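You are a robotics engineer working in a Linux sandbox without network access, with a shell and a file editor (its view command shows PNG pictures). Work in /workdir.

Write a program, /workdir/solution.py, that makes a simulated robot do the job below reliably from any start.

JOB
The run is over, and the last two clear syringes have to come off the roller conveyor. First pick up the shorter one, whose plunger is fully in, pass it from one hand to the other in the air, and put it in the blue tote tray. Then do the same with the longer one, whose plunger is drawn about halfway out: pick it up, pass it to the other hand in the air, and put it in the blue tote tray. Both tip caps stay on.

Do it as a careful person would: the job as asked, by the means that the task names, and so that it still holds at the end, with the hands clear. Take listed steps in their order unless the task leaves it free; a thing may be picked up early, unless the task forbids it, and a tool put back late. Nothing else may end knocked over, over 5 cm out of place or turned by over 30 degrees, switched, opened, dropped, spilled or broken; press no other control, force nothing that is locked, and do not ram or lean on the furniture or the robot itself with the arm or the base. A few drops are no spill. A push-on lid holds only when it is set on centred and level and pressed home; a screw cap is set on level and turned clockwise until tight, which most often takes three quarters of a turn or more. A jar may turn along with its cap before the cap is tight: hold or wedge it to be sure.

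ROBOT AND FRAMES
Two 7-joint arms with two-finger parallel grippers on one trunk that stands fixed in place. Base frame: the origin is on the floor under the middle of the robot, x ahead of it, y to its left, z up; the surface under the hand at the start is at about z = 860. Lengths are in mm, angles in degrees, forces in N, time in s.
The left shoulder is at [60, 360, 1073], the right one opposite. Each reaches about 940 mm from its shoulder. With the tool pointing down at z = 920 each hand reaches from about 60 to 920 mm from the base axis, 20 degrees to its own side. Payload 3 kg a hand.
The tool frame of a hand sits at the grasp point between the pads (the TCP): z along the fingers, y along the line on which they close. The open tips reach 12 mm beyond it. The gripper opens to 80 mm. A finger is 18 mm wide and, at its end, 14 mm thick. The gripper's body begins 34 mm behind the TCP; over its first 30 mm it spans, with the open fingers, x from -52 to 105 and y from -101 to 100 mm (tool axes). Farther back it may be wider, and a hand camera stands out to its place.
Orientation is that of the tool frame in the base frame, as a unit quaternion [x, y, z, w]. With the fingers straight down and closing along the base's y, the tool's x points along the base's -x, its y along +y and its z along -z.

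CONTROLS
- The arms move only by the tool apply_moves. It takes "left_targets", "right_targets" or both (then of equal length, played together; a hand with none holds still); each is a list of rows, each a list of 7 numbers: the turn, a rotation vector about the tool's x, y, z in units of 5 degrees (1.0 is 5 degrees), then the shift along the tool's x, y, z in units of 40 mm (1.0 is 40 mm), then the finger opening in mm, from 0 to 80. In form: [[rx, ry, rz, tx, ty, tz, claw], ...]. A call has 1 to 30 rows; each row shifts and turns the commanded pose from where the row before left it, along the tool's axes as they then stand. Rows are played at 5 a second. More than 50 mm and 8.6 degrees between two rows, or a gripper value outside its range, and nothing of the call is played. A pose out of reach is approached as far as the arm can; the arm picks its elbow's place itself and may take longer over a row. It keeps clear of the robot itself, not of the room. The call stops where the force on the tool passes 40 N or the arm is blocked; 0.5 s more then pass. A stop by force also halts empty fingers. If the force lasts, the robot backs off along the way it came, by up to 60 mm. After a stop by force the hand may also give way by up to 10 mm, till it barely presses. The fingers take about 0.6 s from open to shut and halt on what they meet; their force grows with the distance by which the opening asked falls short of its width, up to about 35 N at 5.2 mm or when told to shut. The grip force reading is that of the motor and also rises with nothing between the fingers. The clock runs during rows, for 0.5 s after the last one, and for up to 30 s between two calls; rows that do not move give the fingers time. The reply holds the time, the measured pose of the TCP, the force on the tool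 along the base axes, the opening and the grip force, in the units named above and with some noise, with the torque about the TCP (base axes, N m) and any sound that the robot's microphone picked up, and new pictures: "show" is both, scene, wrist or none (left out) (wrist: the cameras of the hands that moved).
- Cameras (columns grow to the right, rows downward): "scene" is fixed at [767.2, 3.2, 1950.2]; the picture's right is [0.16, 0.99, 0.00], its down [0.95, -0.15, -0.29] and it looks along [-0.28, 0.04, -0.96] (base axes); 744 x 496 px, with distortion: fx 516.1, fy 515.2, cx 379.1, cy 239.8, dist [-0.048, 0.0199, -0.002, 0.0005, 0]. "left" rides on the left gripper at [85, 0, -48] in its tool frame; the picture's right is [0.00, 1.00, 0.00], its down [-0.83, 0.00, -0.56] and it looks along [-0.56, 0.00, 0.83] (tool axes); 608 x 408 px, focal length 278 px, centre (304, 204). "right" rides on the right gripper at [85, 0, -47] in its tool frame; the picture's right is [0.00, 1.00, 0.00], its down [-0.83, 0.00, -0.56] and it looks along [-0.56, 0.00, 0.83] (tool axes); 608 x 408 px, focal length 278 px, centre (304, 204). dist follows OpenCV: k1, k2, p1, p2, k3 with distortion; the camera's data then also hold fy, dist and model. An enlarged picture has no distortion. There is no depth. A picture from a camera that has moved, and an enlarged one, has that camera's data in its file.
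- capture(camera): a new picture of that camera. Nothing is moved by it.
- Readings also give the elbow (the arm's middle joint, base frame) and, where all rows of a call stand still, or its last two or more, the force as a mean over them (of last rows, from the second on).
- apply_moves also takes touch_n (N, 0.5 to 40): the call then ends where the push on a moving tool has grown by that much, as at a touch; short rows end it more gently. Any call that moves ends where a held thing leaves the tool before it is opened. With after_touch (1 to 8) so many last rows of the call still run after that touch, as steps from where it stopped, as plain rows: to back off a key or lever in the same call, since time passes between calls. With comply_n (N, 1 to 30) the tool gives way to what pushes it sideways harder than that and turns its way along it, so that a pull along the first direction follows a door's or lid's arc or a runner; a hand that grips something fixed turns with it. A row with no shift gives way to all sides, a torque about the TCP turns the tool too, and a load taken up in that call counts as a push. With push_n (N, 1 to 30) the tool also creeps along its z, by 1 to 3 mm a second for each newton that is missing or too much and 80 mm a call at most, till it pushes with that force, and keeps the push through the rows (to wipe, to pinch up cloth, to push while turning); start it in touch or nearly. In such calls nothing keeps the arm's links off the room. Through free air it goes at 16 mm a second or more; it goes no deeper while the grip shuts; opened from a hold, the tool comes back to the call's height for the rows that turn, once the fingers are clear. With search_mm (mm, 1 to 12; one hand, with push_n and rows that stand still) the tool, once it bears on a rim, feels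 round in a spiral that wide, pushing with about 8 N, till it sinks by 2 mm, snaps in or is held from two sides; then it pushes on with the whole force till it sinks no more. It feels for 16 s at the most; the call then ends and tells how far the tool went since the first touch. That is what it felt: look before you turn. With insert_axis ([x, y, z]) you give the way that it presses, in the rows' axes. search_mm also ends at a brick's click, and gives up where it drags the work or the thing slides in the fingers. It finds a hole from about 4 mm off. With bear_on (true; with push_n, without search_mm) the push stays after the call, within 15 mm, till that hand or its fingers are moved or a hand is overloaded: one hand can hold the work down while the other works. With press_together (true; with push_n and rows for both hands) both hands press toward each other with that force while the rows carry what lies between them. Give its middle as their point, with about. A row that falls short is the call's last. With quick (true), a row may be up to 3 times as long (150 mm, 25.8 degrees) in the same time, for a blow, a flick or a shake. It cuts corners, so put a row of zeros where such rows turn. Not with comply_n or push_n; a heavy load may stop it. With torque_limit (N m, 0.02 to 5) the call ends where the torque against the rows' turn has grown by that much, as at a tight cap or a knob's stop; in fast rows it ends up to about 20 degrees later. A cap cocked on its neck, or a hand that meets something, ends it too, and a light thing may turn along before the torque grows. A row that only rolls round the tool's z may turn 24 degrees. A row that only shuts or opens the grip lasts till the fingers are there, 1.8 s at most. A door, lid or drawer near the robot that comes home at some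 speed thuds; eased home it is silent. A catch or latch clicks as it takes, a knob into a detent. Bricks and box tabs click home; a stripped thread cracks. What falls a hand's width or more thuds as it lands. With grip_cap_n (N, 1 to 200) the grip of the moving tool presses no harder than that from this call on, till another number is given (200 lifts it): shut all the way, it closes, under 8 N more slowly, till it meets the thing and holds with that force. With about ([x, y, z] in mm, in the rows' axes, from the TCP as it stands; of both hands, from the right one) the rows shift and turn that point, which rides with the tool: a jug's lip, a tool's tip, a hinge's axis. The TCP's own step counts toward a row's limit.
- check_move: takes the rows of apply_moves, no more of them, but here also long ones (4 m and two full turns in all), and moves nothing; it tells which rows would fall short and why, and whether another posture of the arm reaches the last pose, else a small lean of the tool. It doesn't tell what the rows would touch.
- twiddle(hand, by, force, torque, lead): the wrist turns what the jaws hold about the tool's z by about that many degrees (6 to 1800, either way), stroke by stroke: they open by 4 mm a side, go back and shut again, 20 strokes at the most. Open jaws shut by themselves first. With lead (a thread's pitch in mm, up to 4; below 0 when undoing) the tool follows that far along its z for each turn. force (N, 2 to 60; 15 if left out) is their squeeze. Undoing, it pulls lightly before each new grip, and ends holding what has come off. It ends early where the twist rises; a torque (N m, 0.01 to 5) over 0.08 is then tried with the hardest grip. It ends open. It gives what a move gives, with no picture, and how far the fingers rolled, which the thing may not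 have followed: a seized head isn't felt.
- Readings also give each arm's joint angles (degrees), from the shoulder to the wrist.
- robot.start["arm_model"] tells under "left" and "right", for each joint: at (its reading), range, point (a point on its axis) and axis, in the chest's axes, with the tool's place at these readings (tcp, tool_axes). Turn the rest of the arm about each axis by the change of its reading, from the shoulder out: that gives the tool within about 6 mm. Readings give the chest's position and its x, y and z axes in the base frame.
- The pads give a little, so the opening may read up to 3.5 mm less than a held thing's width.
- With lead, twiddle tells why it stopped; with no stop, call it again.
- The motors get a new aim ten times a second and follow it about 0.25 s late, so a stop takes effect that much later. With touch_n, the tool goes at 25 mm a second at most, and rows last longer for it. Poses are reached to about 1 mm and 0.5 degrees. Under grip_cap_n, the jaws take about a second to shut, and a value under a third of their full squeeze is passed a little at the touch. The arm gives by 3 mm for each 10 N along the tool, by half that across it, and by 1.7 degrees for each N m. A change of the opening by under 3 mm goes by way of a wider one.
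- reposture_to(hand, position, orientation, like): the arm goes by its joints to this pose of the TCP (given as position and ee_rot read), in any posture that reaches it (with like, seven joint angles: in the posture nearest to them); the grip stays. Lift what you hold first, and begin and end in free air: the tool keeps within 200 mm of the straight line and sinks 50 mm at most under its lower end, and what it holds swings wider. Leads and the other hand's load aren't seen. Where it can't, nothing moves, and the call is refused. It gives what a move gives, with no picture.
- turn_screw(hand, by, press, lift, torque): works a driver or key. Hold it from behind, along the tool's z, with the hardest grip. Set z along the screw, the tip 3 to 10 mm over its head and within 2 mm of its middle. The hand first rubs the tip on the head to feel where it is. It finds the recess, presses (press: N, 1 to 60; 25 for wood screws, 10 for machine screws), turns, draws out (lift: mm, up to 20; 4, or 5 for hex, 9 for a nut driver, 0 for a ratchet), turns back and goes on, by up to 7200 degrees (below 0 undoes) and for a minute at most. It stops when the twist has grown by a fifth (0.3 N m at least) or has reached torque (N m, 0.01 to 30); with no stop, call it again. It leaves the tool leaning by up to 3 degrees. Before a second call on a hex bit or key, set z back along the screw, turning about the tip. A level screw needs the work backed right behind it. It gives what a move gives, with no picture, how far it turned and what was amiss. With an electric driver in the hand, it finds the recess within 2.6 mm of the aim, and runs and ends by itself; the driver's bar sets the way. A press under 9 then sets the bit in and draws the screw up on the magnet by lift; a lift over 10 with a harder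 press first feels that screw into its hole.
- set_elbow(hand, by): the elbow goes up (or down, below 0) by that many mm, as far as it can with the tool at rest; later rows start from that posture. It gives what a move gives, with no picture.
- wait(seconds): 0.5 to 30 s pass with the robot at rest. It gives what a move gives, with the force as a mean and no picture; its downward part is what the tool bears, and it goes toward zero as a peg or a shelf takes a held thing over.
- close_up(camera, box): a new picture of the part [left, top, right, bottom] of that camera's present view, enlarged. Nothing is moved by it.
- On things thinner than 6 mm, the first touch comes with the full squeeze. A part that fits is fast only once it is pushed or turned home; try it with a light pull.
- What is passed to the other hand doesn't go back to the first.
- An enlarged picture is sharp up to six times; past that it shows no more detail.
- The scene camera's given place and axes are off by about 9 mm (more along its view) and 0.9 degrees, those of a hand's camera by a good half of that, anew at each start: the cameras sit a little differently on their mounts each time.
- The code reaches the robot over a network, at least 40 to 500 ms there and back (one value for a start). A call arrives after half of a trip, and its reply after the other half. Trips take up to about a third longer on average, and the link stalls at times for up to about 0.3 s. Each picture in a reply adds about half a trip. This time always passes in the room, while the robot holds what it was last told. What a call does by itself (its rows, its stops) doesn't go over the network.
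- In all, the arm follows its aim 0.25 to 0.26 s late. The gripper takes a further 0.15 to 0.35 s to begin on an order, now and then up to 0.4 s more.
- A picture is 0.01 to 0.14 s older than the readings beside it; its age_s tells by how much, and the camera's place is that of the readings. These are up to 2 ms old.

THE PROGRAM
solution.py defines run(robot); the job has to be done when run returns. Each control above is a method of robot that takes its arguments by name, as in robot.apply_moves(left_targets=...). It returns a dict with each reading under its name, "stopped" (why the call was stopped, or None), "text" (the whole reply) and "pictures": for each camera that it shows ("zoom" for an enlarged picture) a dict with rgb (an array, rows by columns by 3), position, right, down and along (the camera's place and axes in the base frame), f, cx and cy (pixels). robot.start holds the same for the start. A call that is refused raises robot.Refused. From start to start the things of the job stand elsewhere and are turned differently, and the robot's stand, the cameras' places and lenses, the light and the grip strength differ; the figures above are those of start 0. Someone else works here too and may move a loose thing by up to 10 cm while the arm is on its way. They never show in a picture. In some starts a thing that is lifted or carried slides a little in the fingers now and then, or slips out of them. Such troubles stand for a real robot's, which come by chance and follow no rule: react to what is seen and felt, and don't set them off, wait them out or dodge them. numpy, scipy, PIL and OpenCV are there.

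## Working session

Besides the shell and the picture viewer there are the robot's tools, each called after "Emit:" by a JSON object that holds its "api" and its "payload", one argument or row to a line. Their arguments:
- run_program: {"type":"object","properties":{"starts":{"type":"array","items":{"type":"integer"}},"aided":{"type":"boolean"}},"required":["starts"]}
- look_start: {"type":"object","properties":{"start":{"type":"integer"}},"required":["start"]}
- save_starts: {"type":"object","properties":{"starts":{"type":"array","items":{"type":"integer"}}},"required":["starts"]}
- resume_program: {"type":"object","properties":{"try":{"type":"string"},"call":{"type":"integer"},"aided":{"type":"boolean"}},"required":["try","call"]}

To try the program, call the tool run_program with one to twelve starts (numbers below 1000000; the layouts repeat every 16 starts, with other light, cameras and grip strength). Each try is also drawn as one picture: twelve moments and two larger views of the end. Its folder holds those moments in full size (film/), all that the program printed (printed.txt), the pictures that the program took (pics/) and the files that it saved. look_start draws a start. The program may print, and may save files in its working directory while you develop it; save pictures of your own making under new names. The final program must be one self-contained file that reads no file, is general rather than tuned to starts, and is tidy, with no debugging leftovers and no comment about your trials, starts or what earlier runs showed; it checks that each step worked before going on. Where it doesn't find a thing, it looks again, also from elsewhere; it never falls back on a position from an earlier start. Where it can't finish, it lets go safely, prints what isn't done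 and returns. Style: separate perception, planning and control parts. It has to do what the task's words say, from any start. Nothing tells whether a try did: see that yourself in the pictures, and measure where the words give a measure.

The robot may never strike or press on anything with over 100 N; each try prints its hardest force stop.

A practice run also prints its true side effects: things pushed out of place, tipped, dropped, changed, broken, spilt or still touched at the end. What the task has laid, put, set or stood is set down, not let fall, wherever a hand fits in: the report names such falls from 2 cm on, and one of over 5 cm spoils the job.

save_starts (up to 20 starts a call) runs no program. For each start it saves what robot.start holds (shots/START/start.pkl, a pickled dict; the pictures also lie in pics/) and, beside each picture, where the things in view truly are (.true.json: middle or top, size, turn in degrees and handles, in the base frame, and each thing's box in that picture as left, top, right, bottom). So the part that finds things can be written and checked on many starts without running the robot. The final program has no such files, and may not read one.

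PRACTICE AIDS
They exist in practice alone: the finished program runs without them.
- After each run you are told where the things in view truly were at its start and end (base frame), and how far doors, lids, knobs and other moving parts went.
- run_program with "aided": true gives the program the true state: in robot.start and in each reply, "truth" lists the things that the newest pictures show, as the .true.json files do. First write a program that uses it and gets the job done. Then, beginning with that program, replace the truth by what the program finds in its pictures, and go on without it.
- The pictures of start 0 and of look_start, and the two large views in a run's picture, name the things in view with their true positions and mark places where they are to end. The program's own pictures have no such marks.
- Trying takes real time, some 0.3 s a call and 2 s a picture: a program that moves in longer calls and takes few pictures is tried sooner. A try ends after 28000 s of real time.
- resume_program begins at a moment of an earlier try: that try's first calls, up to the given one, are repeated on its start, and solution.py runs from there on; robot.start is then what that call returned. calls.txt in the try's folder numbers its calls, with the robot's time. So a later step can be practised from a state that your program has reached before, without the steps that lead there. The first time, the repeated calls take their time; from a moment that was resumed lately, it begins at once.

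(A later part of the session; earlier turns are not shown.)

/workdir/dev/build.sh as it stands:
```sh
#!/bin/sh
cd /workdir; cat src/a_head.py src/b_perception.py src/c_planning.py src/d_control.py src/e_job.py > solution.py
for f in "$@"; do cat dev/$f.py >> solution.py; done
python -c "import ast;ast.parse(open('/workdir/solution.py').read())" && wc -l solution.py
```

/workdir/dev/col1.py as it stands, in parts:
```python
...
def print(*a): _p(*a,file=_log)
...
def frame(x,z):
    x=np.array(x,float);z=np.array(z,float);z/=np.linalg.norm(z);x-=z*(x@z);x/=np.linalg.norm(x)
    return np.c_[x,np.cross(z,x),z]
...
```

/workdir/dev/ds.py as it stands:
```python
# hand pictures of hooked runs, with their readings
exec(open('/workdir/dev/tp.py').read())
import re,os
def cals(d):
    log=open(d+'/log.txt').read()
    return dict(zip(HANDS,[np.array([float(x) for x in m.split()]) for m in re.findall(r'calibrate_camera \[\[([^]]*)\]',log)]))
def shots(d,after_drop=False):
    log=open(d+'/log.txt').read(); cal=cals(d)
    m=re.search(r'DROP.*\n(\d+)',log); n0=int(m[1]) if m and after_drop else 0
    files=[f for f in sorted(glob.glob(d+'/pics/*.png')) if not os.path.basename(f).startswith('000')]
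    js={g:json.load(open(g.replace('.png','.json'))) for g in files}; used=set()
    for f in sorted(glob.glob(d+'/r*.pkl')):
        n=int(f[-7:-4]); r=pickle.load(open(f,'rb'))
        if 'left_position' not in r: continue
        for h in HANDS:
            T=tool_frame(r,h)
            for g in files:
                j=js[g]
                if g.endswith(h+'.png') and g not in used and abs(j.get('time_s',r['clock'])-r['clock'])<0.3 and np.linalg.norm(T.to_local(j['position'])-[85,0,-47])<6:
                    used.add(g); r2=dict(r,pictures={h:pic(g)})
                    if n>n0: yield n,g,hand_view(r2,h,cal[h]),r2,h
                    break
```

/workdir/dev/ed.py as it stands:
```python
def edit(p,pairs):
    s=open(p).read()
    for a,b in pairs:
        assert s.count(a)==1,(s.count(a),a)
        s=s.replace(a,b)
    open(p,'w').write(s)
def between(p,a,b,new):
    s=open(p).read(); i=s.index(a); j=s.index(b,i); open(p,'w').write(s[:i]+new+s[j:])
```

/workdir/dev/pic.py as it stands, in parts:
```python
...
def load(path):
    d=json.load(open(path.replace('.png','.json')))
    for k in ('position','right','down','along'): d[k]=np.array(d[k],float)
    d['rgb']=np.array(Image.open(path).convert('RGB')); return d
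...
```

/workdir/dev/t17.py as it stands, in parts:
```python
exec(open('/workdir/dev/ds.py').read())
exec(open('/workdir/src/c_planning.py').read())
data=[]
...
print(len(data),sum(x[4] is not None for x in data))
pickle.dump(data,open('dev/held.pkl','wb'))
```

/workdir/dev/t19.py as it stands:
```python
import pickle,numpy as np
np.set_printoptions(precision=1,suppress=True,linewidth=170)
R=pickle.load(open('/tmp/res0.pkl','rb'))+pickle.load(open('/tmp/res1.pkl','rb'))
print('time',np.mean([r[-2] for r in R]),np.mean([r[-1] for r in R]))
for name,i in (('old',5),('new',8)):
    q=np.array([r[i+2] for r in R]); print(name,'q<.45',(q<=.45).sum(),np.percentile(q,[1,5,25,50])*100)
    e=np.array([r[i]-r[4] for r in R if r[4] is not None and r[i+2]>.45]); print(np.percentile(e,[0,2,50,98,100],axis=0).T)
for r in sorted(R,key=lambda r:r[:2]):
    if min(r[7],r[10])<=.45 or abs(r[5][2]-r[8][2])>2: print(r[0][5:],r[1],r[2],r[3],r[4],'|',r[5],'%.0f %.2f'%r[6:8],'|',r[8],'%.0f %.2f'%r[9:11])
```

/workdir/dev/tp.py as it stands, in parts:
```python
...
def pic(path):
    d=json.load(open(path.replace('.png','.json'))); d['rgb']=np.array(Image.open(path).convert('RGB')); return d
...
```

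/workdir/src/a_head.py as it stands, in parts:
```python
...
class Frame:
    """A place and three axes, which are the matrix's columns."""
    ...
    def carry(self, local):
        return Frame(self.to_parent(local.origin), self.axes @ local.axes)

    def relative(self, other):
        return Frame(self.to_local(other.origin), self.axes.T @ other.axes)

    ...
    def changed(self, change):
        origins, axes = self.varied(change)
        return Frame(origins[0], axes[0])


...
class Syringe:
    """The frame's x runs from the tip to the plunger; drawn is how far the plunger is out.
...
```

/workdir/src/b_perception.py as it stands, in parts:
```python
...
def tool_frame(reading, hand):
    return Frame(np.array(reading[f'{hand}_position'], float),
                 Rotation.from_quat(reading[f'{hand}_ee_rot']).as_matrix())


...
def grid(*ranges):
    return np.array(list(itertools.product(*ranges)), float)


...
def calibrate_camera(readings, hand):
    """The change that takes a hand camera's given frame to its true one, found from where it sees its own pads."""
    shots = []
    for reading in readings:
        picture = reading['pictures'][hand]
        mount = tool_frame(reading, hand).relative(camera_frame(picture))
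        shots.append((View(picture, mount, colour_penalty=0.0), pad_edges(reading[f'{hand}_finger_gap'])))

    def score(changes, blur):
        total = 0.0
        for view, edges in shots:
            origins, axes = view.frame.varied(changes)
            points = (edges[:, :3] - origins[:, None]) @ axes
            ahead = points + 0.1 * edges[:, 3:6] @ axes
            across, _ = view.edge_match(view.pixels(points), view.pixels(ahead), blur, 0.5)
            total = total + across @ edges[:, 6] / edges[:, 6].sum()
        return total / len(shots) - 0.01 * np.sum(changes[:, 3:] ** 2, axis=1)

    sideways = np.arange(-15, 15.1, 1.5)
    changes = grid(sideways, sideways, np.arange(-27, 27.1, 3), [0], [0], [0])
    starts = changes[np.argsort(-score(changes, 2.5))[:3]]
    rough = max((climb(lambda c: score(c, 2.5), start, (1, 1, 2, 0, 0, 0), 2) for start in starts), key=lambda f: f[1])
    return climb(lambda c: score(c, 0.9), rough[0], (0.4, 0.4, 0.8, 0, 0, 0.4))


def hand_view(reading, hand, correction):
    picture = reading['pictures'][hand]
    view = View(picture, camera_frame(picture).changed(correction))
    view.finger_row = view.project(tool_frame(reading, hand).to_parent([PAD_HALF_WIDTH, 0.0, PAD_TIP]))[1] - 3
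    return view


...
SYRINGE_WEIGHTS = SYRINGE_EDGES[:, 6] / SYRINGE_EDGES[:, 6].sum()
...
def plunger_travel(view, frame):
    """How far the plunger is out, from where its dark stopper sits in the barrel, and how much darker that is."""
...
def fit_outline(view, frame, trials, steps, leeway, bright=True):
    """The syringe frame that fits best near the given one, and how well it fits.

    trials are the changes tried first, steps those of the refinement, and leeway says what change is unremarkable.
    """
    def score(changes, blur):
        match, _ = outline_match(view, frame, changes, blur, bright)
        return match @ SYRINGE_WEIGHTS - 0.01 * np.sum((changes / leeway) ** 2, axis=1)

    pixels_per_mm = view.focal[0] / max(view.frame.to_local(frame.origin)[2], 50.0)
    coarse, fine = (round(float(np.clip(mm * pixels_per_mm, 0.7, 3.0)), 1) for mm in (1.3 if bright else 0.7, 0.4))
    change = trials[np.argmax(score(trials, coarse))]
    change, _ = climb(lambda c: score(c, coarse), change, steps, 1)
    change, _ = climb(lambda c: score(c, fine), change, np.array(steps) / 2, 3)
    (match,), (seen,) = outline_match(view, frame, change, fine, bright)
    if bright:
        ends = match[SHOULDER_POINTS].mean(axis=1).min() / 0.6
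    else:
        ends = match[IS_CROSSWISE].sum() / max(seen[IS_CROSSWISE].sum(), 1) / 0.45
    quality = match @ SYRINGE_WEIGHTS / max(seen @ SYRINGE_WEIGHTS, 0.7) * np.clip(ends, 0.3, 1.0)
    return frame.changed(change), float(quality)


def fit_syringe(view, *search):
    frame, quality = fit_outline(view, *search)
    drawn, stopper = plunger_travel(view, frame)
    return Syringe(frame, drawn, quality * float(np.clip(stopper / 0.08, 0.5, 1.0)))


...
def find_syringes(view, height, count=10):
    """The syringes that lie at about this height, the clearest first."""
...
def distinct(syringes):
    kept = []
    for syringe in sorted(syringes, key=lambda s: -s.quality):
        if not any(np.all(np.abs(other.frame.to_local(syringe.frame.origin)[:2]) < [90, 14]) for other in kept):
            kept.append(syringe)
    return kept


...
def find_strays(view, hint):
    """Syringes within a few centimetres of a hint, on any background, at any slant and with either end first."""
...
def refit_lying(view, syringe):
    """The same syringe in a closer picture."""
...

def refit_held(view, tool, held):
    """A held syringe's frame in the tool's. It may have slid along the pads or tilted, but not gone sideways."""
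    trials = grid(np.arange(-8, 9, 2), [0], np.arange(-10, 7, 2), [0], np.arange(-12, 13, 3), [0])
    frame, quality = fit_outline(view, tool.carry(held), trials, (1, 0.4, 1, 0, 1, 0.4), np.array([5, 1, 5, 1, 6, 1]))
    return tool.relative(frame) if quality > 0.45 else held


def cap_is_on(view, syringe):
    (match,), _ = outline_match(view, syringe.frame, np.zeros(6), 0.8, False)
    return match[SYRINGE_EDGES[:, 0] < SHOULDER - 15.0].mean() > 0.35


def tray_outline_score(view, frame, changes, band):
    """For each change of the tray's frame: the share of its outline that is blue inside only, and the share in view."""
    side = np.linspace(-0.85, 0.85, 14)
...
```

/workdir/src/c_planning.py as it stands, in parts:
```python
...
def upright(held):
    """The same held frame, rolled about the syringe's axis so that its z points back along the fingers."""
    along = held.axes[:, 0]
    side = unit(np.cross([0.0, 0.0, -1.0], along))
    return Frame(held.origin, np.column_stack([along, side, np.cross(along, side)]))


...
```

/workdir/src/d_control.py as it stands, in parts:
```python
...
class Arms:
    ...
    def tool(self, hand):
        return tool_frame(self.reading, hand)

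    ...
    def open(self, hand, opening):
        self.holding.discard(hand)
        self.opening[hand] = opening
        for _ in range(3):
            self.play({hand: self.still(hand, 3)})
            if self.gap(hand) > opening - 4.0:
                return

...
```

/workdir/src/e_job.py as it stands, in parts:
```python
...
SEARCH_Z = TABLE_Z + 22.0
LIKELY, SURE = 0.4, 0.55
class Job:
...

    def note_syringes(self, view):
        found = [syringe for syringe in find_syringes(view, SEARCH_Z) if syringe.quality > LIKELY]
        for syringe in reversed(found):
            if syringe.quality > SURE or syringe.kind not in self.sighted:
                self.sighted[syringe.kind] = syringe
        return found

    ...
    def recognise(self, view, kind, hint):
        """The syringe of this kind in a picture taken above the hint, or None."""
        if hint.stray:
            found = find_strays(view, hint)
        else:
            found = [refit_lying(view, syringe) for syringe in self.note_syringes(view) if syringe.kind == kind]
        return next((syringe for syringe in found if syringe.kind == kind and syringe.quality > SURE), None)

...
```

```bash
cd /workdir; cp -r src src_v022; cat dev/ed.py; python - <<'E'
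import sys; sys.path.insert(0,'dev')
from ed import *
edit('src/b_perception.py',[
('''    """The syringe frame that fits best near the given one, and how well it fits.
''','''    """The syringe frame that fits best near the given one, how well its outline fits, and how well its ends do.
'''),
('''    quality = match @ SYRINGE_WEIGHTS / max(seen @ SYRINGE_WEIGHTS, 0.7) * np.clip(ends, 0.3, 1.0)
    return frame.changed(change), float(quality)
''','''    return frame.changed(change), match @ SYRINGE_WEIGHTS / max(seen @ SYRINGE_WEIGHTS, 0.7), ends
'''),
('''    frame, quality = fit_outline(view, *search)
    drawn, stopper = plunger_travel(view, frame)
    return Syringe(frame, drawn, quality * float(np.clip(stopper / 0.08, 0.5, 1.0)))
''','''    frame, outline, ends = fit_outline(view, *search)
    drawn, stopper = plunger_travel(view, frame)
    return Syringe(frame, drawn, float(outline * np.clip(ends, 0.3, 1.0) * np.clip(stopper / 0.08, 0.5, 1.0)))
''')])
E
cat > dev/t18.py <<'E'
exec(open('/workdir/dev/ds.py').read())
exec(open('/workdir/src/c_planning.py').read())
import sys
data=pickle.load(open('dev/held.pkl','rb'))
def old(view,tool,held):
    trials = grid(np.arange(-8, 9, 2), [0], np.arange(-10, 7, 2), [0], np.arange(-12, 13, 3), [0])
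    f,q,_=fit_outline(view, tool.carry(held), trials, (1, 0.4, 1, 0, 1, 0.4), np.array([5, 1, 5, 1, 6, 1]))
    return tool.relative(f),q
def new(view,tool,held):
    trials = grid(np.arange(-8, 9, 2), [0], np.arange(-4, 5, 2), [0], np.arange(-12, 13, 3), [0])
    fits=[fit_outline(view, tool.carry(held).changed([0,0,z,0,0,0]), trials, (1, 0.4, 1, 0, 1, 0.4), np.array([5, 1, 5, 1, 6, 1])) for z in (0,-9)]
    f,q,_=fits[1] if fits[1][1]>fits[0][1]+0.06 else fits[0]
    return tool.relative(f),q
res=[]
for d,n,g,h,t,o,ax in data[int(sys.argv[1])::2]:
    r=pickle.load(open(f'{d}/r{n:03d}.pkl','rb')); r['pictures']={h:pic(g)}
    v=hand_view(r,h,cals(d)[h]); T=tool_frame(r,h); s=np.sign(ax[0])
    held=upright(Frame(np.array([o[0],0,2.]),np.diag([s,1,s])))
    t0=time.process_time(); a,qa=old(v,T,held); t1=time.process_time(); b,qb=new(v,T,held); t2=time.process_time()
    res.append((d,n,h,s,t,a.origin,a.axes[2,0]*57.3,qa,b.origin,b.axes[2,0]*57.3,qb,t1-t0,t2-t1))
pickle.dump(res,open(f'/tmp/res{sys.argv[1]}.pkl','wb'))
E
export OMP_NUM_THREADS=1; (python dev/t18.py 0 & python dev/t18.py 1; wait); sed -i 's/or abs(r\[5\]\[2\]-r\[8\]\[2\])>2/or abs(r[5][2]-r[8][2])>2 or (r[4] is not None and abs(r[8][2]-r[4][2])>4.5) or r[8][2]>7/' dev/t19.py; python dev/t19.py
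```

```text
def edit(p,pairs):
    s=open(p).read()
    for a,b in pairs:
        assert s.count(a)==1,(s.count(a),a)
        s=s.replace(a,b)
    open(p,'w').write(s)
def between(p,a,b,new):
    s=open(p).read(); i=s.index(a); j=s.index(b,i); open(p,'w').write(s[:i]+new+s[j:])
time 0.11636411979041894 0.2093713793083836
old q<.45 7 [38.5 55.9 66.9 71.9]
[[-3.7 -1.7 -0.2  3.7  7.1]
 [-2.  -1.5 -0.1  1.   1.2]
 [-3.1 -0.8  1.4  8.7 10.7]]
new q<.45 7 [38.5 56.6 66.9 71.8]
[[-4.9 -1.7 -0.2  3.2  7.1]
 [-2.  -1.5 -0.1  1.   1.2]
 [-1.4 -0.8  1.4  6.5  9.9]]
010_start6 66 left -1.0 None | [-9.6 -0.4  8.2] 3 0.71 | [-8.7  0.3  4.6] 3 0.71
013_start46 32 left -1.0 None | [-10.5  -0.9   7.6] 6 0.64 | [-11.6  -0.2   3.9] 1 0.69
014_start1 69 left -1.0 [-13.1   0.3   4.1] | [-9.6  0.6 14. ] 11 0.57 | [-12.8  -0.6   5.5] -2 0.51
014_start6 70 left -1.0 [-9.7 -0.1  2.4] | [-9.8 -0.4  8.9] 3 0.73 | [-9.8 -0.4  8.9] 3 0.73
015_start100 31 left -1.0 None | [-7.6 -1.2  7.1] 4 0.60 | [-7.6 -1.2  7.1] 4 0.60
015_start102 31 left -1.0 None | [-9.5  0.1  7. ] 1 0.70 | [-9.5  0.1  7. ] 1 0.70
015_start105 68 left -1.0 None | [-12.8   1.2   8.7] 3 0.61 | [-12.8   1.2   8.7] 3 0.61
015_start106 32 left -1.0 None | [-8.6 -0.7  7.7] 8 0.58 | [-8.6 -0.7  7.7] 8 0.58
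015_start106 69 left -1.0 None | [-9.3  0.9 13.2] 9 0.60 | [-9.3  0.9 13.2] 9 0.60
015_start110 31 left -1.0 None | [-8.1 -1.   8.4] 8 0.62 | [-8.1 -1.   8.4] 8 0.62
015_start110 69 left -1.0 None | [-9.1 -0.8  8.1] 3 0.64 | [-9.1 -0.8  8.1] 3 0.64
017_start1 19 right -1.0 [22.1  0.1  8.6] | [22.4 -0.1  9.2] 1 0.71 | [22.4 -0.1  9.2] 1 0.71
017_start3 57 right -1.0 [22.2  0.  10. ] | [21.7  0.5 10.5] -1 0.67 | [21.7  0.5  9.3] -2 0.63
017_start3 61 right -1.0 [22.4 -0.2  9.5] | [21.9  0.2  9.6] 0 0.74 | [21.9  0.2  9.6] 0 0.74
017_start3 91 right -1.0 [ 40.4   0.  -10.6] | [38.  -0.6 -3.2] -2 0.43 | [38.  -0.6 -3.2] -2 0.43
017_start3 93 right -1.0 [ 40.1  -0.2 -10.8] | [39.  -0.7 -2. ] -3 0.41 | [39.  -0.7 -2. ] -3 0.41
017_start9 23 right -1.0 [22.6 -0.1  6. ] | [21.4 -0.1  8.1] -1 0.82 | [21.4 -0.1  8.1] -1 0.82
019_start1 19 right -1.0 [24.   0.4  6.7] | [23.6 -0.3  8.5] -1 0.66 | [23.6 -0.3  8.5] -1 0.66
019_start3 20 right -1.0 [25.4  0.2  7.3] | [24.5  0.5  7.9] 0 0.69 | [24.5  0.5  7.9] 0 0.69
019_start3 24 right -1.0 [25.   0.1  7.3] | [24.4 -0.1  8.2] 0 0.84 | [24.4 -0.1  8.2] 0 0.84
019_start3 57 right -1.0 [22.6  0.   7.7] | [21.8  0.6  8.6] -1 0.69 | [21.8  0.6  8.6] -1 0.69
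019_start3 61 right -1.0 [23.4 -0.4  7.5] | [22.3 -0.2  8.4] 1 0.76 | [22.3 -0.2  8.4] 1 0.76
019_start8 33 left -1.0 [-10.7   0.6   0.8] | [-9.2 -0.4  9.6] 9 0.50 | [-8.6  0.4  6.4] 8 0.48
019_start9 79 right -1.0 [22.1  0.3 -2.8] | [22.7 -0.1 -3. ] -4 0.41 | [22.7 -0.1 -3. ] -4 0.41
019_start9 92 left -1.0 [-10.2   0.4  -1. ] | [-10.6   0.1   6.5] 6 0.61 | [-10.6   0.1   6.5] 6 0.61
020_start0 42 right -1.0 [22.  -0.1  0.7] | [20.4  0.1  1.6] -9 0.37 | [20.4  0.1  1.6] -9 0.37
020_start1 39 right -1.0 [25.3 -0.   1.5] | [20.9 -0.   0.6] 6 0.37 | [20.9 -0.   0.6] 6 0.37
020_start1 91 left -1.0 [-9.7  0.2  0.2] | [-7.   0.7 10.9] 10 0.51 | [-9.3 -0.3  3.4] -0 0.46
020_start12 20 right -1.0 [24.1  0.3  6.8] | [23.1  0.7  7.5] 1 0.74 | [23.1  0.7  7.5] 1 0.74
020_start12 24 right -1.0 [24.2 -0.4  7.1] | [23.9  0.3  7.4] 1 0.85 | [23.9  0.3  7.4] 1 0.85
020_start14 39 right -1.0 [23.5  0.1  1.6] | [19.8 -0.5 -0.6] 4 0.37 | [19.8 -0.5 -0.6] 4 0.37
020_start14 51 left -1.0 [-9.5  0.2 -0.1] | [-8.6 -1.1  6.7] 6 0.66 | [-8.6 -1.1  6.7] 6 0.66
020_start14 90 left -1.0 [-12.1   0.2   0.9] | [-11.9  -1.3   6.6] 2 0.67 | [-11.9  -1.3   6.6] 2 0.67
020_start5 20 right -1.0 [24.1  0.3  6.5] | [22.8 -0.   7.6] 0 0.71 | [22.8 -0.   7.6] 0 0.71
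020_start5 24 right -1.0 [23.6  0.6  6.8] | [23.   0.3  7.4] 0 0.79 | [23.   0.3  7.4] 0 0.79
021_start10 102 right -1.0 [23.2  0.  13.4] | [21.7 -0.4 12.1] -4 0.52 | [21.7 -0.4 12.1] -4 0.52
021_start10 124 right -1.0 [-9.9 -0.5 -4.2] | [-9.1 -1.   4. ] 7 0.30 | [-9.1 -1.   4. ] 7 0.30
021_start10 126 right -1.0 [-9.8  0.4 -4.2] | [-7.7  0.2  5.7] -5 0.53 | [-7.7  0.2  5.7] -5 0.53
021_start2 56 right -1.0 [-14.9   0.3   5. ] | [-13.5   0.    7.3] 1 0.75 | [-13.5   0.    7.3] 1 0.75
021_start2 105 left -1.0 [-11.3  -0.   -1.1] | [-10.5  -0.    4.7] 4 0.59 | [-10.5  -0.    4.7] 4 0.59
021_start4 32 right -1.0 [21.7 -0.2  9.1] | [20.7 -0.1 10.1] -1 0.66 | [21.7 -0.1  9.8] 1 0.67
021_start4 36 right -1.0 [21.7  0.3  9.9] | [22.  -0.1 10.5] 1 0.68 | [21.6 -0.1  8.6] -2 0.63
021_start4 53 right -1.0 [-13.    0.3   1.2] | [-11.1   0.7   6.4] 3 0.59 | [-11.1   0.7   6.4] 3 0.59
021_start4 70 left -1.0 [21.7 -0.2  6.2] | [20.5 -1.   5.6] -0 0.75 | [20.9 -0.8  7.5] 3 0.68
021_start4 96 right -1.0 [22.  -0.4  9.7] | [22.  -0.3  9.5] -1 0.64 | [22.  -0.3  9.5] -1 0.64
021_start4 100 right -1.0 [22.2  0.1  9.8] | [22.7  0.2 10.7] 0 0.67 | [22.5  0.2  9.4] -3 0.62
021_start6 30 right -1.0 [21.7  0.3 10.1] | [21.9 -0.7 10. ] -1 0.69 | [21.9 -0.7 10. ] -1 0.69
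021_start6 34 right -1.0 [21.6 -0.4 10.2] | [22.  -0.1  9.4] -0 0.63 | [22.  -0.1  9.4] -0 0.63
021_start6 46 left -1.0 [-12.4   0.2   0.2] | [-11.6  -0.    6.6] 4 0.67 | [-11.6  -0.    6.6] 4 0.67
022_start10 20 right -1.0 [23.5  0.3 10.9] | [21.9 -0.1 13.3] 2 0.63 | [22.  -0.3 10.6] -3 0.60
022_start10 40 left -1.0 [-9.9 -0.2 -0.6] | [-9.6 -0.3  5.7] 4 0.61 | [-9.6 -0.3  5.7] 4 0.61
022_start10 71 right -1.0 [24.8  0.1 11. ] | [21.1 -0.2  7.9] 7 0.46 | [22.8 -0.7 11.4] 1 0.58
022_start106 21 right -1.0 [22.5  0.3 11.5] | [22.3 -0.2 12.5] 2 0.70 | [22.3 -0.2 12.5] 2 0.70
022_start106 42 left -1.0 [-11.   -0.3   0.9] | [-7.  -0.6  6.2] 8 0.56 | [-7.  -0.6  6.2] 8 0.56
022_start106 67 right -1.0 [23.8  0.2 10.1] | [23.3 -0.5 10.4] -1 0.65 | [23.3 -0.5 10.4] -1 0.65
022_start106 87 left -1.0 [-8.7  0.5  1.7] | [-5.9  1.1 11. ] 9 0.60 | [-5.9  1.1 11. ] 9 0.60
```

```bash
cd /workdir; python - <<'E'
import sys; sys.path.insert(0,'dev')
from ed import *
between('src/b_perception.py','def refit_held(','def cap_is_on(','''def refit_held(view, tool, held):
    """A held syringe's frame in the tool's. It may have slid along the pads or tilted, but not gone sideways."""
    trials = grid(np.arange(-8, 9, 2), [0], np.arange(-4, 5, 2), [0], np.arange(-12, 13, 3), [0])
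    best, to_beat = held, 0.45
    for toward_tips in (0.0, 9.0):
        start = tool.carry(Frame(held.origin + [0.0, 0.0, toward_tips], held.axes))
        frame, outline, ends = fit_outline(view, start, trials, (1, 0.4, 1, 0, 1, 0.4), np.array([5, 1, 5, 1, 6, 1]))
        quality = outline * np.clip(ends, 0.7, 1.0)
        if quality > to_beat:
            best, to_beat = tool.relative(frame), quality + 0.06
    return best


''')
edit('src/e_job.py',[
('''    def note_syringes(self, view):
        found = [syringe for syringe in find_syringes(view, SEARCH_Z) if syringe.quality > LIKELY]
        for syringe in reversed(found):
''','''    def note_syringes(self, view, close=False):
        found = [refit_lying(view, syringe) if close else syringe for syringe in find_syringes(view, SEARCH_Z)]
        found = [syringe for syringe in distinct(found) if syringe.quality > LIKELY]
        for syringe in reversed(found):
'''),
('''        if hint.stray:
            found = find_strays(view, hint)
        else:
            found = [refit_lying(view, syringe) for syringe in self.note_syringes(view) if syringe.kind == kind]
''','''        found = find_strays(view, hint) if hint.stray else self.note_syringes(view, close=True)
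''')])
E
python - <<'E'
import re
s=open('/workdir/dev/t18.py').read()
i=s.index('def new'); j=s.index('res=[]')
s=s[:i]+'''def new(view,tool,held):
    f=refit_held(view,tool,held); return f,float(f is not held)
'''+s[j:]
open('/workdir/dev/t18.py','w').write(s)
E
export OMP_NUM_THREADS=1; (python dev/t18.py 0 & python dev/t18.py 1; wait); sed -i 's/^    if min.*: print/    if r[10]<.5 or (r[4] is not None and abs(r[8][2]-r[4][2])>4.5): print/' dev/t19.py; python dev/t19.py
cat > dev/t16.py <<'E'
exec(open('/workdir/dev/ds.py').read())
for n,g,v,r,h in shots('runs/022_start10'):
    if n in (7,52,58):
        for f in find_syringes(v,882):
            g=refit_lying(v,f); print(n,f.frame.origin,f.quality,g.frame.origin,g.quality)
E
python dev/t16.py
```

```text
time 0.11312328144311387 0.20183062318562878
old q<.45 7 [38.5 55.9 66.9 71.9]
[[-3.7 -1.7 -0.2  3.7  7.1]
 [-2.  -1.5 -0.1  1.   1.2]
 [-3.1 -0.8  1.4  8.7 10.7]]
new q<.45 19 [  0.   0. 100. 100.]
[[-2.8 -1.7 -0.2  3.3  4.8]
 [-1.6 -1.4 -0.1  1.   1.2]
 [-1.4 -0.7  1.4  6.5  9. ]]
010_start13 30 left -1.0 None | [-7.9 -0.4  5.6] 4 0.57 | [-9.  0.  2.] 0 0.00
011_start15 56 right -1.0 [20.6 -0.3  0.2] | [20.3  0.4  2.3] 2 0.63 | [21.  0.  2.] 0 0.00
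012_start15 65 right -1.0 None | [22.7 -0.2  1.4] 2 0.64 | [22.7  0.   2. ] 0 0.00
014_start6 70 left -1.0 [-9.7 -0.1  2.4] | [-9.8 -0.4  8.9] 3 0.73 | [-9.8 -0.4  8.9] 3 1.00
015_start101 34 left -1.0 None | [-7.  -0.6  5.3] 3 0.61 | [-9.  0.  2.] 0 0.00
015_start101 72 left -1.0 None | [-9.6 -0.2  4.6] 2 0.59 | [-11.5   0.    2. ] 0 0.00
015_start106 69 left -1.0 None | [-9.3  0.9 13.2] 9 0.60 | [-9.6  0.   2. ] 0 0.00
017_start3 91 right -1.0 [ 40.4   0.  -10.6] | [38.  -0.6 -3.2] -2 0.43 | [38.5  0.   2. ] 0 0.00
017_start3 93 right -1.0 [ 40.1  -0.2 -10.8] | [39.  -0.7 -2. ] -3 0.41 | [38.5  0.   2. ] 0 0.00
017_start3 103 left -1.0 [ 8.   0.5 -1.7] | [ 8.1 -1.5 -0.8] 2 0.76 | [8. 0. 2.] 0 0.00
019_start3 119 left -1.0 [-11.7  -0.1  -0. ] | [-4.7 -1.5 -1. ] 4 0.51 | [-11.8  -0.9   8.5] 5 1.00
019_start8 33 left -1.0 [-10.7   0.6   0.8] | [-9.2 -0.4  9.6] 9 0.50 | [-9.3 -0.4  9.8] 9 1.00
019_start9 79 right -1.0 [22.1  0.3 -2.8] | [22.7 -0.1 -3. ] -4 0.41 | [20.8  0.   2. ] 0 0.00
019_start9 92 left -1.0 [-10.2   0.4  -1. ] | [-10.6   0.1   6.5] 6 0.61 | [-10.6   0.1   6.5] 6 1.00
020_start0 42 right -1.0 [22.  -0.1  0.7] | [20.4  0.1  1.6] -9 0.37 | [21.4  0.   2. ] 0 0.00
020_start1 39 right -1.0 [25.3 -0.   1.5] | [20.9 -0.   0.6] 6 0.37 | [22.4  0.   2. ] 0 0.00
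020_start14 39 right -1.0 [23.5  0.1  1.6] | [19.8 -0.5 -0.6] 4 0.37 | [21.4  0.   2. ] 0 0.00
020_start14 51 left -1.0 [-9.5  0.2 -0.1] | [-8.6 -1.1  6.7] 6 0.66 | [-8.6 -1.1  6.7] 6 1.00
020_start14 79 right -1.0 [22.7 -0.3 -0.7] | [21.  -0.2  1.4] 1 0.63 | [22.4  0.   2. ] 0 0.00
020_start14 90 left -1.0 [-12.1   0.2   0.9] | [-11.9  -1.3   6.6] 2 0.67 | [-11.9  -1.3   6.6] 2 1.00
021_start10 124 right -1.0 [-9.9 -0.5 -4.2] | [-9.1 -1.   4. ] 7 0.30 | [-11.1   0.    2. ] 0 0.00
021_start10 126 right -1.0 [-9.8  0.4 -4.2] | [-7.7  0.2  5.7] -5 0.53 | [-11.1   0.    2. ] 0 0.00
021_start2 105 left -1.0 [-11.3  -0.   -1.1] | [-10.5  -0.    4.7] 4 0.59 | [-10.5  -0.    4.7] 4 1.00
021_start4 53 right -1.0 [-13.    0.3   1.2] | [-11.1   0.7   6.4] 3 0.59 | [-11.1   0.7   6.4] 3 1.00
021_start4 56 right -1.0 [-13.4  -0.5   2.6] | [-11.7  -0.3   5.2] 2 0.58 | [-11.1   0.    2. ] 0 0.00
021_start4 110 left -1.0 [-10.6  -0.1  -4. ] | [-9.4 -0.7 -3.9] -1 0.61 | [-10.4   0.    2. ] 0 0.00
021_start6 46 left -1.0 [-12.4   0.2   0.2] | [-11.6  -0.    6.6] 4 0.67 | [-11.6  -0.    6.6] 4 1.00
022_start10 40 left -1.0 [-9.9 -0.2 -0.6] | [-9.6 -0.3  5.7] 4 0.61 | [-9.6 -0.3  5.7] 4 1.00
022_start106 42 left -1.0 [-11.   -0.3   0.9] | [-7.  -0.6  6.2] 8 0.56 | [-7.  -0.6  6.2] 8 1.00
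022_start106 87 left -1.0 [-8.7  0.5  1.7] | [-5.9  1.1 11. ] 9 0.60 | [-10.2   0.    2. ] 0 0.00
7 [ 701.3 -318.   888. ] 0.7130718183977163 [ 701.3 -318.   888. ] 0.7132045211657552
7 [ 589.6 -431.8  888. ] 0.6293865248722836 [ 590.  -430.7  889.1] 0.6457100836069977
52 [ 591.9 -433.   886.5] 0.38340559991457634 [ 589.3 -430.4  890.5] 0.760470535829482
58 [ 589.2 -430.4  889.2] 0.7432986985877883 [ 588.9 -430.3  890.2] 0.746410695975497
```

```bash
cd /workdir; dev/build.sh hook
```

```text
1280 solution.py
```

Emit:
{"api": "run_program", "payload": {
  "starts": [112,113,114,115,116,117,118,119,120,121,122,123],
  "aided": true
}}

```text
start 112: the simulator could not run this start; take another

start 113: the simulator could not run this start; take another

start 114: the simulator could not run this start; take another

start 115: the simulator could not run this start; take another

start 116: the simulator could not run this start; take another

start 117: the simulator could not run this start; take another

start 118: the simulator could not run this start; take another

start 119: the simulator could not run this start; take another

start 120: the simulator could not run this start; take another

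start 121: the simulator could not run this start; take another

start 122: the simulator could not run this start; take another

start 123: the simulator could not run this start; take another
```

```bash
cd /workdir; ls -t runs | head -3; df -h /workdir /tmp | cat; du -sh runs; free -m; mkdir -p /tmp/chk && cd /tmp/chk && python -c "
exec(open('/workdir/solution.py').read()); print('loads', run)"
```

```text
023_start115
023_start119
023_start113
Filesystem      Size  Used Avail Use% Mounted on
/dev/vda        252G  3.1G   79G   4% /
/dev/vda        252G  3.1G   79G   4% /
1.6G	runs
               total        used        free      shared  buff/cache   available
Mem:            3987         355        3585          13         274        3632
Swap:              0           0           0
loads <function run at 0x7fbcdcb3a200>
```

Emit:
{"api": "run_program", "payload": {
  "starts": [124],
  "aided": true
}}

```text
start 124: the program ran to its end; ended at 203 s after 85 calls; force stops 0; side effects: none; picture: runs/024_start124/film.png
truly, at the start (base frame, mm): syringe middle [735.0, -281.0, 890.0], turned 45.0 degrees; blue tote tray middle [429.0, 172.0, 882.0], turned -142.0 degrees; syringe middle [623.0, -394.0, 890.0], turned -135.0 degrees; tip cap middle [688.0, -234.0, 891.0], turned 45.0 degrees; tip cap middle [577.0, -347.0, 890.0], turned -135.0 degrees; batch card middle [619.0, 202.0, 860.0], turned 139.0 degrees; syringe plunger middle [750.0, -296.0, 890.0], slid to -0.0 (shut 0.0, open 66.0); conveyor emergency stop middle [786.0, 232.0, 951.0], slid to 0.0 (shut 0.0, open 8.0)
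truly, at the end (base frame, mm): syringe middle [414.0, 152.0, 875.0], turned -140.0 degrees; blue tote tray middle [430.0, 172.0, 882.0], turned -142.0 degrees; syringe middle [449.0, 200.0, 875.0], turned 38.0 degrees; roller chain middle [606.0, -399.0, 879.0], slid to -0.0 (shut -4.0, open 36.0); tip cap middle [408.0, 252.0, 872.0], turned 38.0 degrees; tip cap middle [373.0, 204.0, 872.0], turned -140.0 degrees
truly, parts that move: syringe plunger slides from 0 (shut) to 66 (open) mm: -0 at the start, -0 to 35 on the way, 0 at the end; conveyor emergency stop slides from 0 (shut) to 8 (open) mm: 0 at the start, 0 to 0 on the way, 0 at the end; roller chain slides from -4 (shut) to 36 (open) mm: -0 at the start, -0 to -0 on the way, -0 at the end; syringe box lid turns from 0 (shut) to 125 (open) degrees: 110.2 at the start, 110.2 to 110.2 on the way, 110.2 at the end; speed dial turns from 0 (shut) to 100 (open) degrees: 50 at the start, 50 to 50 on the way, 50 at the end; line main switch turns from 0 (shut) to 90 (open) degrees: 90 at the start, 90 to 90 on the way, 90 at the end; kitchen scale tare button slides from 0 (shut) to 2 (open) mm: -0 at the start, -0 to -0 on the way, -0 at the end
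The shorter syringe is in the tray, with its cap on.
The longer syringe is in the tray, with its cap on.
```

```bash
cd /workdir; for d in runs/023*; do echo $d $(ls $d | wc -l) $(tail -1 $d/log.txt 2>/dev/null | cut -c1-80) $(stat -c %y $d | cut -c12-19); done; ls runs/023_start112; sed 's/ J\[.*E\[[^]]*\]//' runs/024_start124/log.txt | grep -v 'truth at\|truth tray' | cut -c1-150
```

```text
runs/023_start112 9 23 repos r n0 t64.7 p[480.1 199.5 986. ] g16.9 F[0. 0.5 0.1] J[55 31 -3 87 2 6 21:55:07
runs/023_start113 12 38 apply l n19 t94.4 p[374.4 108.1 893.2] g16.9 F[-0.5 0.2 1. ] J[-33 -16 76 21:55:16
runs/023_start114 12 39 apply l n19 t90.4 p[473.9 17. 892.8] g16.9 F[-0.5 1.1 0.5] J[ 24 14 15 21:55:15
runs/023_start115 11 = slot_pose <F[496. 1.3 876. ] ax[35. 45.4 0. ]> 21:55:26
runs/023_start116 9 22 apply r n23 t64.9 p[429.4 201. 982.4] g17.0 F[0. 0.1 0.1] J[ 40 28 19 95 21:55:14
runs/023_start117 10 ## lay_down left 21:53:15
runs/023_start118 9 = find_syringes [<[ 319.6 -669.3 884.2] yaw-90 p0 d0 q0.74>] 21:55:14
runs/023_start119 10 ## pass_over right 21:55:26
runs/023_start120 8 20 apply r n9 t50.8 p[ 690.8 -355.4 981.7] g17.4 F[ 0.1 -0.2 0.3] J[ 9 20 - 21:54:53
runs/023_start121 8 20 apply r n9 t49.0 p[ 796.9 -321. 982.9] g17.4 F[ 0. -0.2 -0.3] J[ 7 39 -6 7 21:54:52
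runs/023_start122 10 25 apply r n14 t63.3 p[ 446.6 196.4 1085.4] g16.9 F[-0.8 1. 0.2] J[ 20 14 21:55:15
runs/023_start123 8 14 apply r n4 t40.0 p[ 749.9 -297.8 913.5] g17.2 F[ 0.4 -0.6 -0.4] J[ 9 35 -5 9 21:55:15
log.txt
pics
printed.txt
r002.pkl
r004.pkl
r007.pkl
r010.pkl
r020.pkl
solution.py
1 apply l n14 t3.4 p[ 398.9  499.  1189.5] g34.0 F[-0.3  0.4 -0.2]   
1 apply r n14 t3.4 p[ 399.6 -498.8 1189. ] g34.2 F[-0.1  0.2 -1.1]   
2 apply l n1 t4.3 p[ 398.9  498.9 1189.6] g34.0 F[-0.8  0.3 -0.7] {'show': 'wrist'}  
2 apply r n1 t4.3 p[ 399.8 -498.6 1189.1] g34.2 F[ 0.3  0.3 -0.9] {'show': 'wrist'}  
3 repos l n0 t5.7 p[ 398.5  498.6 1189.9] g34.0 F[ 0.5 -1.  -1. ] {'hand': 'left'}  
   = calibrate_camera [[ 2.1 -1.2 -8.   0.   0.  -0.2] 0.69]
4 repos r n0 t8.3 p[ 400.1 -498.4 1189.5] g34.2 F[0.5 0.5 0.1] {'hand': 'right'}  
   = calibrate_camera [[ 2.3  0.5 -4.7  0.   0.   0.3] 0.70]
5 capture {'camera': 'scene'}
   = find_tray <T[424.9 175.7 905. ] yaw129 q0.74>
   = find_syringes [<[ 635.6 -412.4  883.5] yaw-45 p0 d33 q0.68> <[ 748.3 -297.   881.8] yaw-45 p0 d0 q0.67>]
## transfer shorter
## locate shorter [right left] None
6 apply r n11 t20.7 p[ 739.9 -288.4 1014.8] g34.2 F[-1.2 -0.2  0.2]   
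7 repos r n0 t22.2 p[ 739.7 -288.  1014.4] g34.2 F[-0.3 -0.3 -0.6] {'hand': 'right'}  
8 apply r n1 t22.9 p[ 739.8 -288.3 1014.6] g34.2 F[-0.5  0.1  0.4] {'show': 'wrist'}  
   = find_syringes [<[ 622.3 -393.9  888.5] yaw-45 p0 d34 q0.76> <[ 734.9 -281.   886.5] yaw-45 p0 d1 q0.75>]
   = refit_lying <[ 622.9 -393.3  889.4] yaw-46 p-1 d34 q0.77>
   = refit_lying <[ 734.7 -280.9  887.8] yaw-45 p-1 d0 q0.76>
   = free_stations [22.00 -12.00 40.00 -28.00]
## pick_up right <[ 734.7 -280.9  887.8] yaw-45 p-1 d0 q0.76> 22.00
9 apply r n3 t30.3 p[ 750.1 -296.   958.5] g34.2 F[0.9 0.3 0. ]   
10 apply r n8 t32.5 p[ 751.1 -297.   923.5] g34.2 F[1.  0.6 0.9] {'touch_n': 4.0}  
11 apply r n1 t33.3 p[ 751.1 -297.1  923.7] g34.2 F[-0.7  0.2 -0.3] {'show': 'wrist'}  
   truth in [23.  -0.1 33.6] 45.0 90
   = refit_lying <[ 734.6 -280.5  890.3] yaw-45 p-2 d0 q0.89>
12 apply r n1 t34.5 p[ 749.5 -296.2  916.7] g34.2 F[0.  0.1 0. ]   
13 apply r n30 t38.6 p[ 750.4 -296.   901.8] g34.0 F[0.4 0.9 0.3] {'touch_n': 2.0} STOP stopped in row 18 (right hand): the force on the tool changed 
14 apply r n3 t42.8 p[ 750.4 -296.3  901.9] g17.5 F[-1.  -0.4  0.8] {'grip_cap_n': 4.0}  
15 apply r n4 t44.2 p[ 750.2 -296.1  914.8] g17.5 F[-0.4  0.4 -0.6]   
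16 apply r n3 t45.4 p[ 761.6 -285.2  914.2] g17.5 F[ 0.8  0.  -0.2]   
17 apply r n3 t46.6 p[ 761.6 -285.3  914.6] g17.5 F[ 0.1 -0.3  0.5] {'grip_cap_n': 4.0}  
18 apply r n10 t49.2 p[ 761.8 -285.   899.8] g17.7 F[ 0.4 -0.1  5.8] {'touch_n': 20.0}  
19 apply r n3 t50.4 p[ 762.  -284.7  899.6] g17.0 F[ 0.1 -0.6  5.9] {'grip_cap_n': 200.0}  
20 apply r n9 t52.9 p[ 762.4 -284.7  980.8] g17.0 F[-0.4  0.8 -0.7]   
21 apply r n1 t53.7 p[ 762.3 -284.7  980.6] g17.0 F[0.4 0.  0.1] {'show': 'wrist'}  
   truth in [22.6 -0.3  1.8] 45.0 89
   = refit_held <F[21.3 -0.2  2.7] ax[-57.3  -0.1   0.4]>
22 apply r n2 t55.0 p[ 775.3 -242.9  986.3] g17.0 F[ 0.5 -0.6  0.7]   
23 apply r n22 t60.0 p[429.7 176.3 981. ] g16.9 F[-0.9 -0.5 -0.3]   
24 repos r n0 t61.2 p[429.3 175.9 981. ] g16.9 F[ 0.3 -1.3 -0.3] {'hand': 'right'}  
25 apply r n1 t62.0 p[429.7 175.8 981. ] g16.9 F[ 0.   0.6 -0.2] {'show': 'wrist'}  
   truth in [21.7  0.2  2.9] 91.0 92
   = refit_held <F[22.3  0.1  4. ] ax[-57.3  -0.1  -1. ]>
## pass_over right
26 apply r n14 t65.9 p[ 448.1  176.2 1085.4] g16.9 F[ 0.1 -0.3 -0.1]   
27 apply l n14 t69.3 p[ 415.9  309.2 1085.2] g45.0 F[-0.1  0.4  0. ]   
28 apply l n4 t70.7 p[ 416.6  219.5 1085.2] g45.0 F[-0.7  0.3  0.3]   
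29 apply l n6 t72.5 p[ 414.5  178.1 1084.1] g45.0 F[ 0.8  0.1 -0.7]   
30 apply l n3 t74.2 p[ 414.4  178.1 1085. ] g16.8 F[-0.3 -0.6  1.5] {'grip_cap_n': 200.0}  
31 apply r n3 t76.2 p[ 447.5  175.9 1084.8] g44.8 F[ 0.3 -0.2 -0.2]   
32 apply r n7 t78.2 p[ 446.2   36.  1085.5] g44.8 F[-0.5  0.4 -0.1]   
33 repos r n0 t81.7 p[ 400.1 -500.8 1190.4] g44.8 F[-0.5 -0.5 -0.3] {'hand': 'right'}  
## lay_down left
34 apply l n16 t85.5 p[ 391.   218.5 1080.1] g16.8 F[ 0.4 -0.5  0.1]   
35 apply l n1 t86.3 p[ 390.9  218.2 1080.3] g16.8 F[ 0.   0.1 -1.2] {'show': 'wrist'}  
   truth in [-10.8   0.4  -1.8] -142.0 89
   = find_tray <T[428.8 176.2 905. ] yaw128 q0.66>
   = refit_held <F[-10.   -0.2   1.4] ax[-57.3   0.    0.2]>
   = slot_pose <F[406.2 159.6 876. ] ax[-35.5  45.    0. ]>
36 apply l n8 t89.3 p[406.5 159.8 948. ] g16.8 F[-0.3 -0.3 -0.1]   
37 apply l n1 t90.1 p[406.6 160.  947.7] g16.8 F[-0.4 -0.5 -0.7] {'show': 'wrist'}  
   truth in [-10.2   0.1  -1.3] -142.0 89
   = tray_is_at True
38 apply l n19 t94.6 p[406.3 160.2 892. ] g16.8 F[ 0.   0.2 -0.7] {'touch_n': 2.5}  
39 apply l n27 t98.9 p[406.6 159.8 876.7] g16.8 F[-0.2 -0.5  0.9] {'touch_n': 2.0} STOP stopped in row 18 (left hand): the force on the tool changed b
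40 apply l n3 t100.3 p[406.6 159.8 876.7] g27.9 F[0.4 0.4 0.3]   
41 apply l n10 t102.9 p[405.7 159.9 984.6] g27.9 F[-0.5  0.8 -0.2]   
42 apply l n5 t104.5 p[ 394.3  219.2 1080.5] g27.9 F[ 0.4  0.  -0.5]   
43 apply l n1 t105.3 p[ 394.3  218.9 1080.2] g27.9 F[-0.1  0.5 -1.4] {'show': 'wrist'}  
   = find_tray <T[425.2 173.7 905. ] yaw128 q0.72>
   = refit_lying <[410.9 155.7 878.3] yaw-52 p-0 d1 q0.91>
   = cap_is_on True
## transfer longer
## locate longer [right left] None
44 repos l n0 t108.4 p[ 400.2  499.3 1189.8] g27.9 F[-0.5 -0.6 -0.1] {'hand': 'left'}  
45 apply r n8 t110.6 p[ 612.2 -382.5 1023.7] g33.8 F[ 0.   0.  -0.1]   
46 repos r n0 t112.0 p[ 612.1 -382.8 1023.7] g33.8 F[0.4 0.4 0.1] {'hand': 'right'}  
47 apply r n1 t112.8 p[ 612.  -382.8 1023.7] g33.8 F[ 0.6  0.4 -0.9] {'show': 'wrist'}  
   = find_syringes [<[ 622.2 -393.3  888.8] yaw-45 p0 d32 q0.79>]
   = refit_lying <[ 621.9 -393.   890.1] yaw-45 p-1 d32 q0.80>
   = free_stations [22.00 -12.00 40.00 -28.00]
## pick_up right <[ 621.9 -393.   890.1] yaw-45 p-1 d32 q0.80> 22.00
48 apply r n4 t121.2 p[ 638.1 -408.1  961. ] g33.8 F[ 0.  -0.4  0.8]   
49 apply r n8 t123.4 p[ 636.3 -408.7  926.3] g33.8 F[-0.3  0.   0.3] {'touch_n': 4.0}  
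50 apply r n1 t124.2 p[ 636.3 -408.8  926.5] g33.8 F[0.6 0.2 0.8] {'show': 'wrist'}  
   truth in [19.8  1.  36.5] -135.0 90
   = refit_lying <[ 623.5 -393.8  889.8] yaw-45 p-1 d31 q0.85>
51 apply r n2 t125.5 p[ 639.2 -409.6  916.4] g33.8 F[ 0.3 -0.5 -0.6]   
52 apply r n30 t129.5 p[ 640.1 -409.7  902. ] g33.8 F[ 0.9 -0.2  0.2] {'touch_n': 2.0} STOP stopped in row 17 (right hand): the force on the tool chan
53 apply r n3 t133.0 p[ 639.7 -409.9  902.5] g17.7 F[ 0.3 -0.6  0.1] {'grip_cap_n': 4.0}  
54 apply r n4 t134.4 p[ 639.3 -409.7  914.9] g17.7 F[ 0.1 -0.2  0.2]   
55 apply r n3 t135.6 p[ 651.  -398.7  915. ] g17.7 F[ 0.3  0.  -1.1]   
56 apply r n3 t136.8 p[ 650.9 -398.5  915. ] g17.7 F[-0.1  0.   0.3] {'grip_cap_n': 4.0}  
57 apply r n10 t139.4 p[ 651.9 -398.3  899.3] g18.1 F[-0.5  0.   4.4] {'touch_n': 20.0}  
58 apply r n3 t140.6 p[ 651.8 -398.1  899.3] g17.1 F[0.3 0.1 3.3] {'grip_cap_n': 200.0}  
59 apply r n9 t143.0 p[ 650.8 -399.3  982.5] g17.1 F[-0.3  0.1 -0.3]   
60 apply r n1 t143.8 p[ 650.8 -399.3  982.4] g17.1 F[-0.4 -0.2 -0.1] {'show': 'wrist'}  
   truth in [22.7  0.4  1.4] -135.0 90
   = refit_held <F[22.5  0.2  2.3] ax[-57.3  -0.1   0.5]>
61 apply r n8 t146.5 p[ 775.6 -246.5  985.6] g17.1 F[-0.1  0.5 -0.6]   
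62 apply r n22 t151.5 p[431.9 175.1 986.4] g17.1 F[ 0.9 -0.4  0. ]   
63 repos r n0 t153.1 p[432.  175.2 986.7] g17.1 F[-0.1  0.3 -0.1] {'hand': 'right'}  
64 apply r n1 t153.9 p[432.  175.1 986.8] g17.1 F[-0.3 -0.5  0.6] {'show': 'wrist'}  
   truth in [23.  -0.3  0.9] -90.0 90
   = refit_held <F[23.5  0.1  2.1] ax[-57.3  -0.1   0.6]>
## pass_over right
65 apply r n14 t157.7 p[ 447.1  173.8 1085.1] g17.1 F[-0.8  0.6  0.2]   
66 apply l n14 t161.1 p[ 411.   304.1 1085.7] g44.8 F[-1.1  0.3  0.3]   
67 apply l n4 t162.5 p[ 413.   214.5 1084.6] g44.8 F[0.3 0.3 1.1]   
68 apply l n6 t165.1 p[ 413.   174.7 1084.3] g44.8 F[ 0.  -0.8 -0.9]   
69 apply l n3 t166.7 p[ 412.3  174.8 1084.7] g17.1 F[-0.4 -0.2  1.8] {'grip_cap_n': 200.0}  
70 apply r n3 t168.3 p[ 447.   173.7 1084.9] g45.0 F[0.2 0.1 0. ]   
71 apply r n7 t170.3 p[ 447.6   33.6 1085.2] g45.0 F[-0.4  0.4  0.6]   
72 repos r n0 t173.7 p[ 399.4 -500.3 1189.7] g45.0 F[-0.6 -0.6 -0.7] {'hand': 'right'}  
## lay_down left
73 apply l n17 t177.7 p[ 427.2  245.6 1080. ] g17.1 F[0.5 0.4 0.2]   
74 apply l n1 t178.5 p[ 426.7  245.4 1080. ] g17.1 F[-0.4  0.6 -0.3] {'show': 'wrist'}  
   truth in [-11.9  -0.1   2. ] 39.0 85
   = find_tray <T[425.6 173.8 905. ] yaw128 q0.66>
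   = refit_held <F[-10.5  -0.2   5. ] ax[-57.1  -0.    5.1]>
   = refit_lying <[411.7 156.3 878.5] yaw-52 p0 d1 q0.91>
   = slot_pose <F[439.8 207.4 876. ] ax[-35.7  44.9   0. ]>
75 apply l n7 t181.6 p[439.4 207.2 947.2] g17.1 F[-0.7  0.3 -0.3]   
76 apply l n1 t182.4 p[439.4 207.1 946.3] g17.1 F[-0.8  0.1 -0.1] {'show': 'wrist'}  
   truth in [-11.8   0.2   2.4] 39.0 85
   = tray_is_at True
77 apply l n19 t186.9 p[440.  207.5 892.4] g17.1 F[ 0.1 -0.3 -0.2] {'touch_n': 2.5}  
78 apply l n27 t189.3 p[440.1 207.2 886.3] g17.1 F[ 0.   0.4 -0.5] {'touch_n': 2.0} STOP stopped in row 9 (left hand): the force on the tool changed b
79 apply l n3 t190.5 p[440.3 207.2 886.2] g17.9 F[-0.7 -0.3 -0.1] {'grip_cap_n': 4.0}  
80 apply l n14 t193.8 p[439.8 207.5 876.1] g17.9 F[-0.6 -0.8  0.4] {'touch_n': 4.0} STOP stopped in row 13 (left hand): the force on the tool changed 
81 apply l n3 t195.2 p[439.8 207.6 876.1] g28.1 F[-0.6 -0.4 -0.3]   
82 apply l n10 t197.8 p[440.  207.3 985.7] g28.1 F[-0.2 -0.5 -0.5]   
83 apply l n5 t199.3 p[ 427.8  244.2 1079.7] g28.1 F[ 0.2 -0.7 -0.5]   
84 apply l n1 t200.2 p[ 427.6  244.1 1079.8] g28.1 F[-0.5  0.   0.1] {'show': 'wrist'}  
   = find_tray <T[426.1 174.2 905. ] yaw128 q0.71>
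   = refit_lying <[411.9 156.5 878.9] yaw-52 p-0 d1 q0.91>
   = cap_is_on True
   = refit_lying <[445.7 204.8 882.2] yaw-51 p-2 d31 q0.92>
   = cap_is_on True
## finish
85 repos l n0 t202.9 p[ 400.1  500.5 1190. ] g28.1 F[ 0.  -0.9  0.2] {'hand': 'left'}  
```

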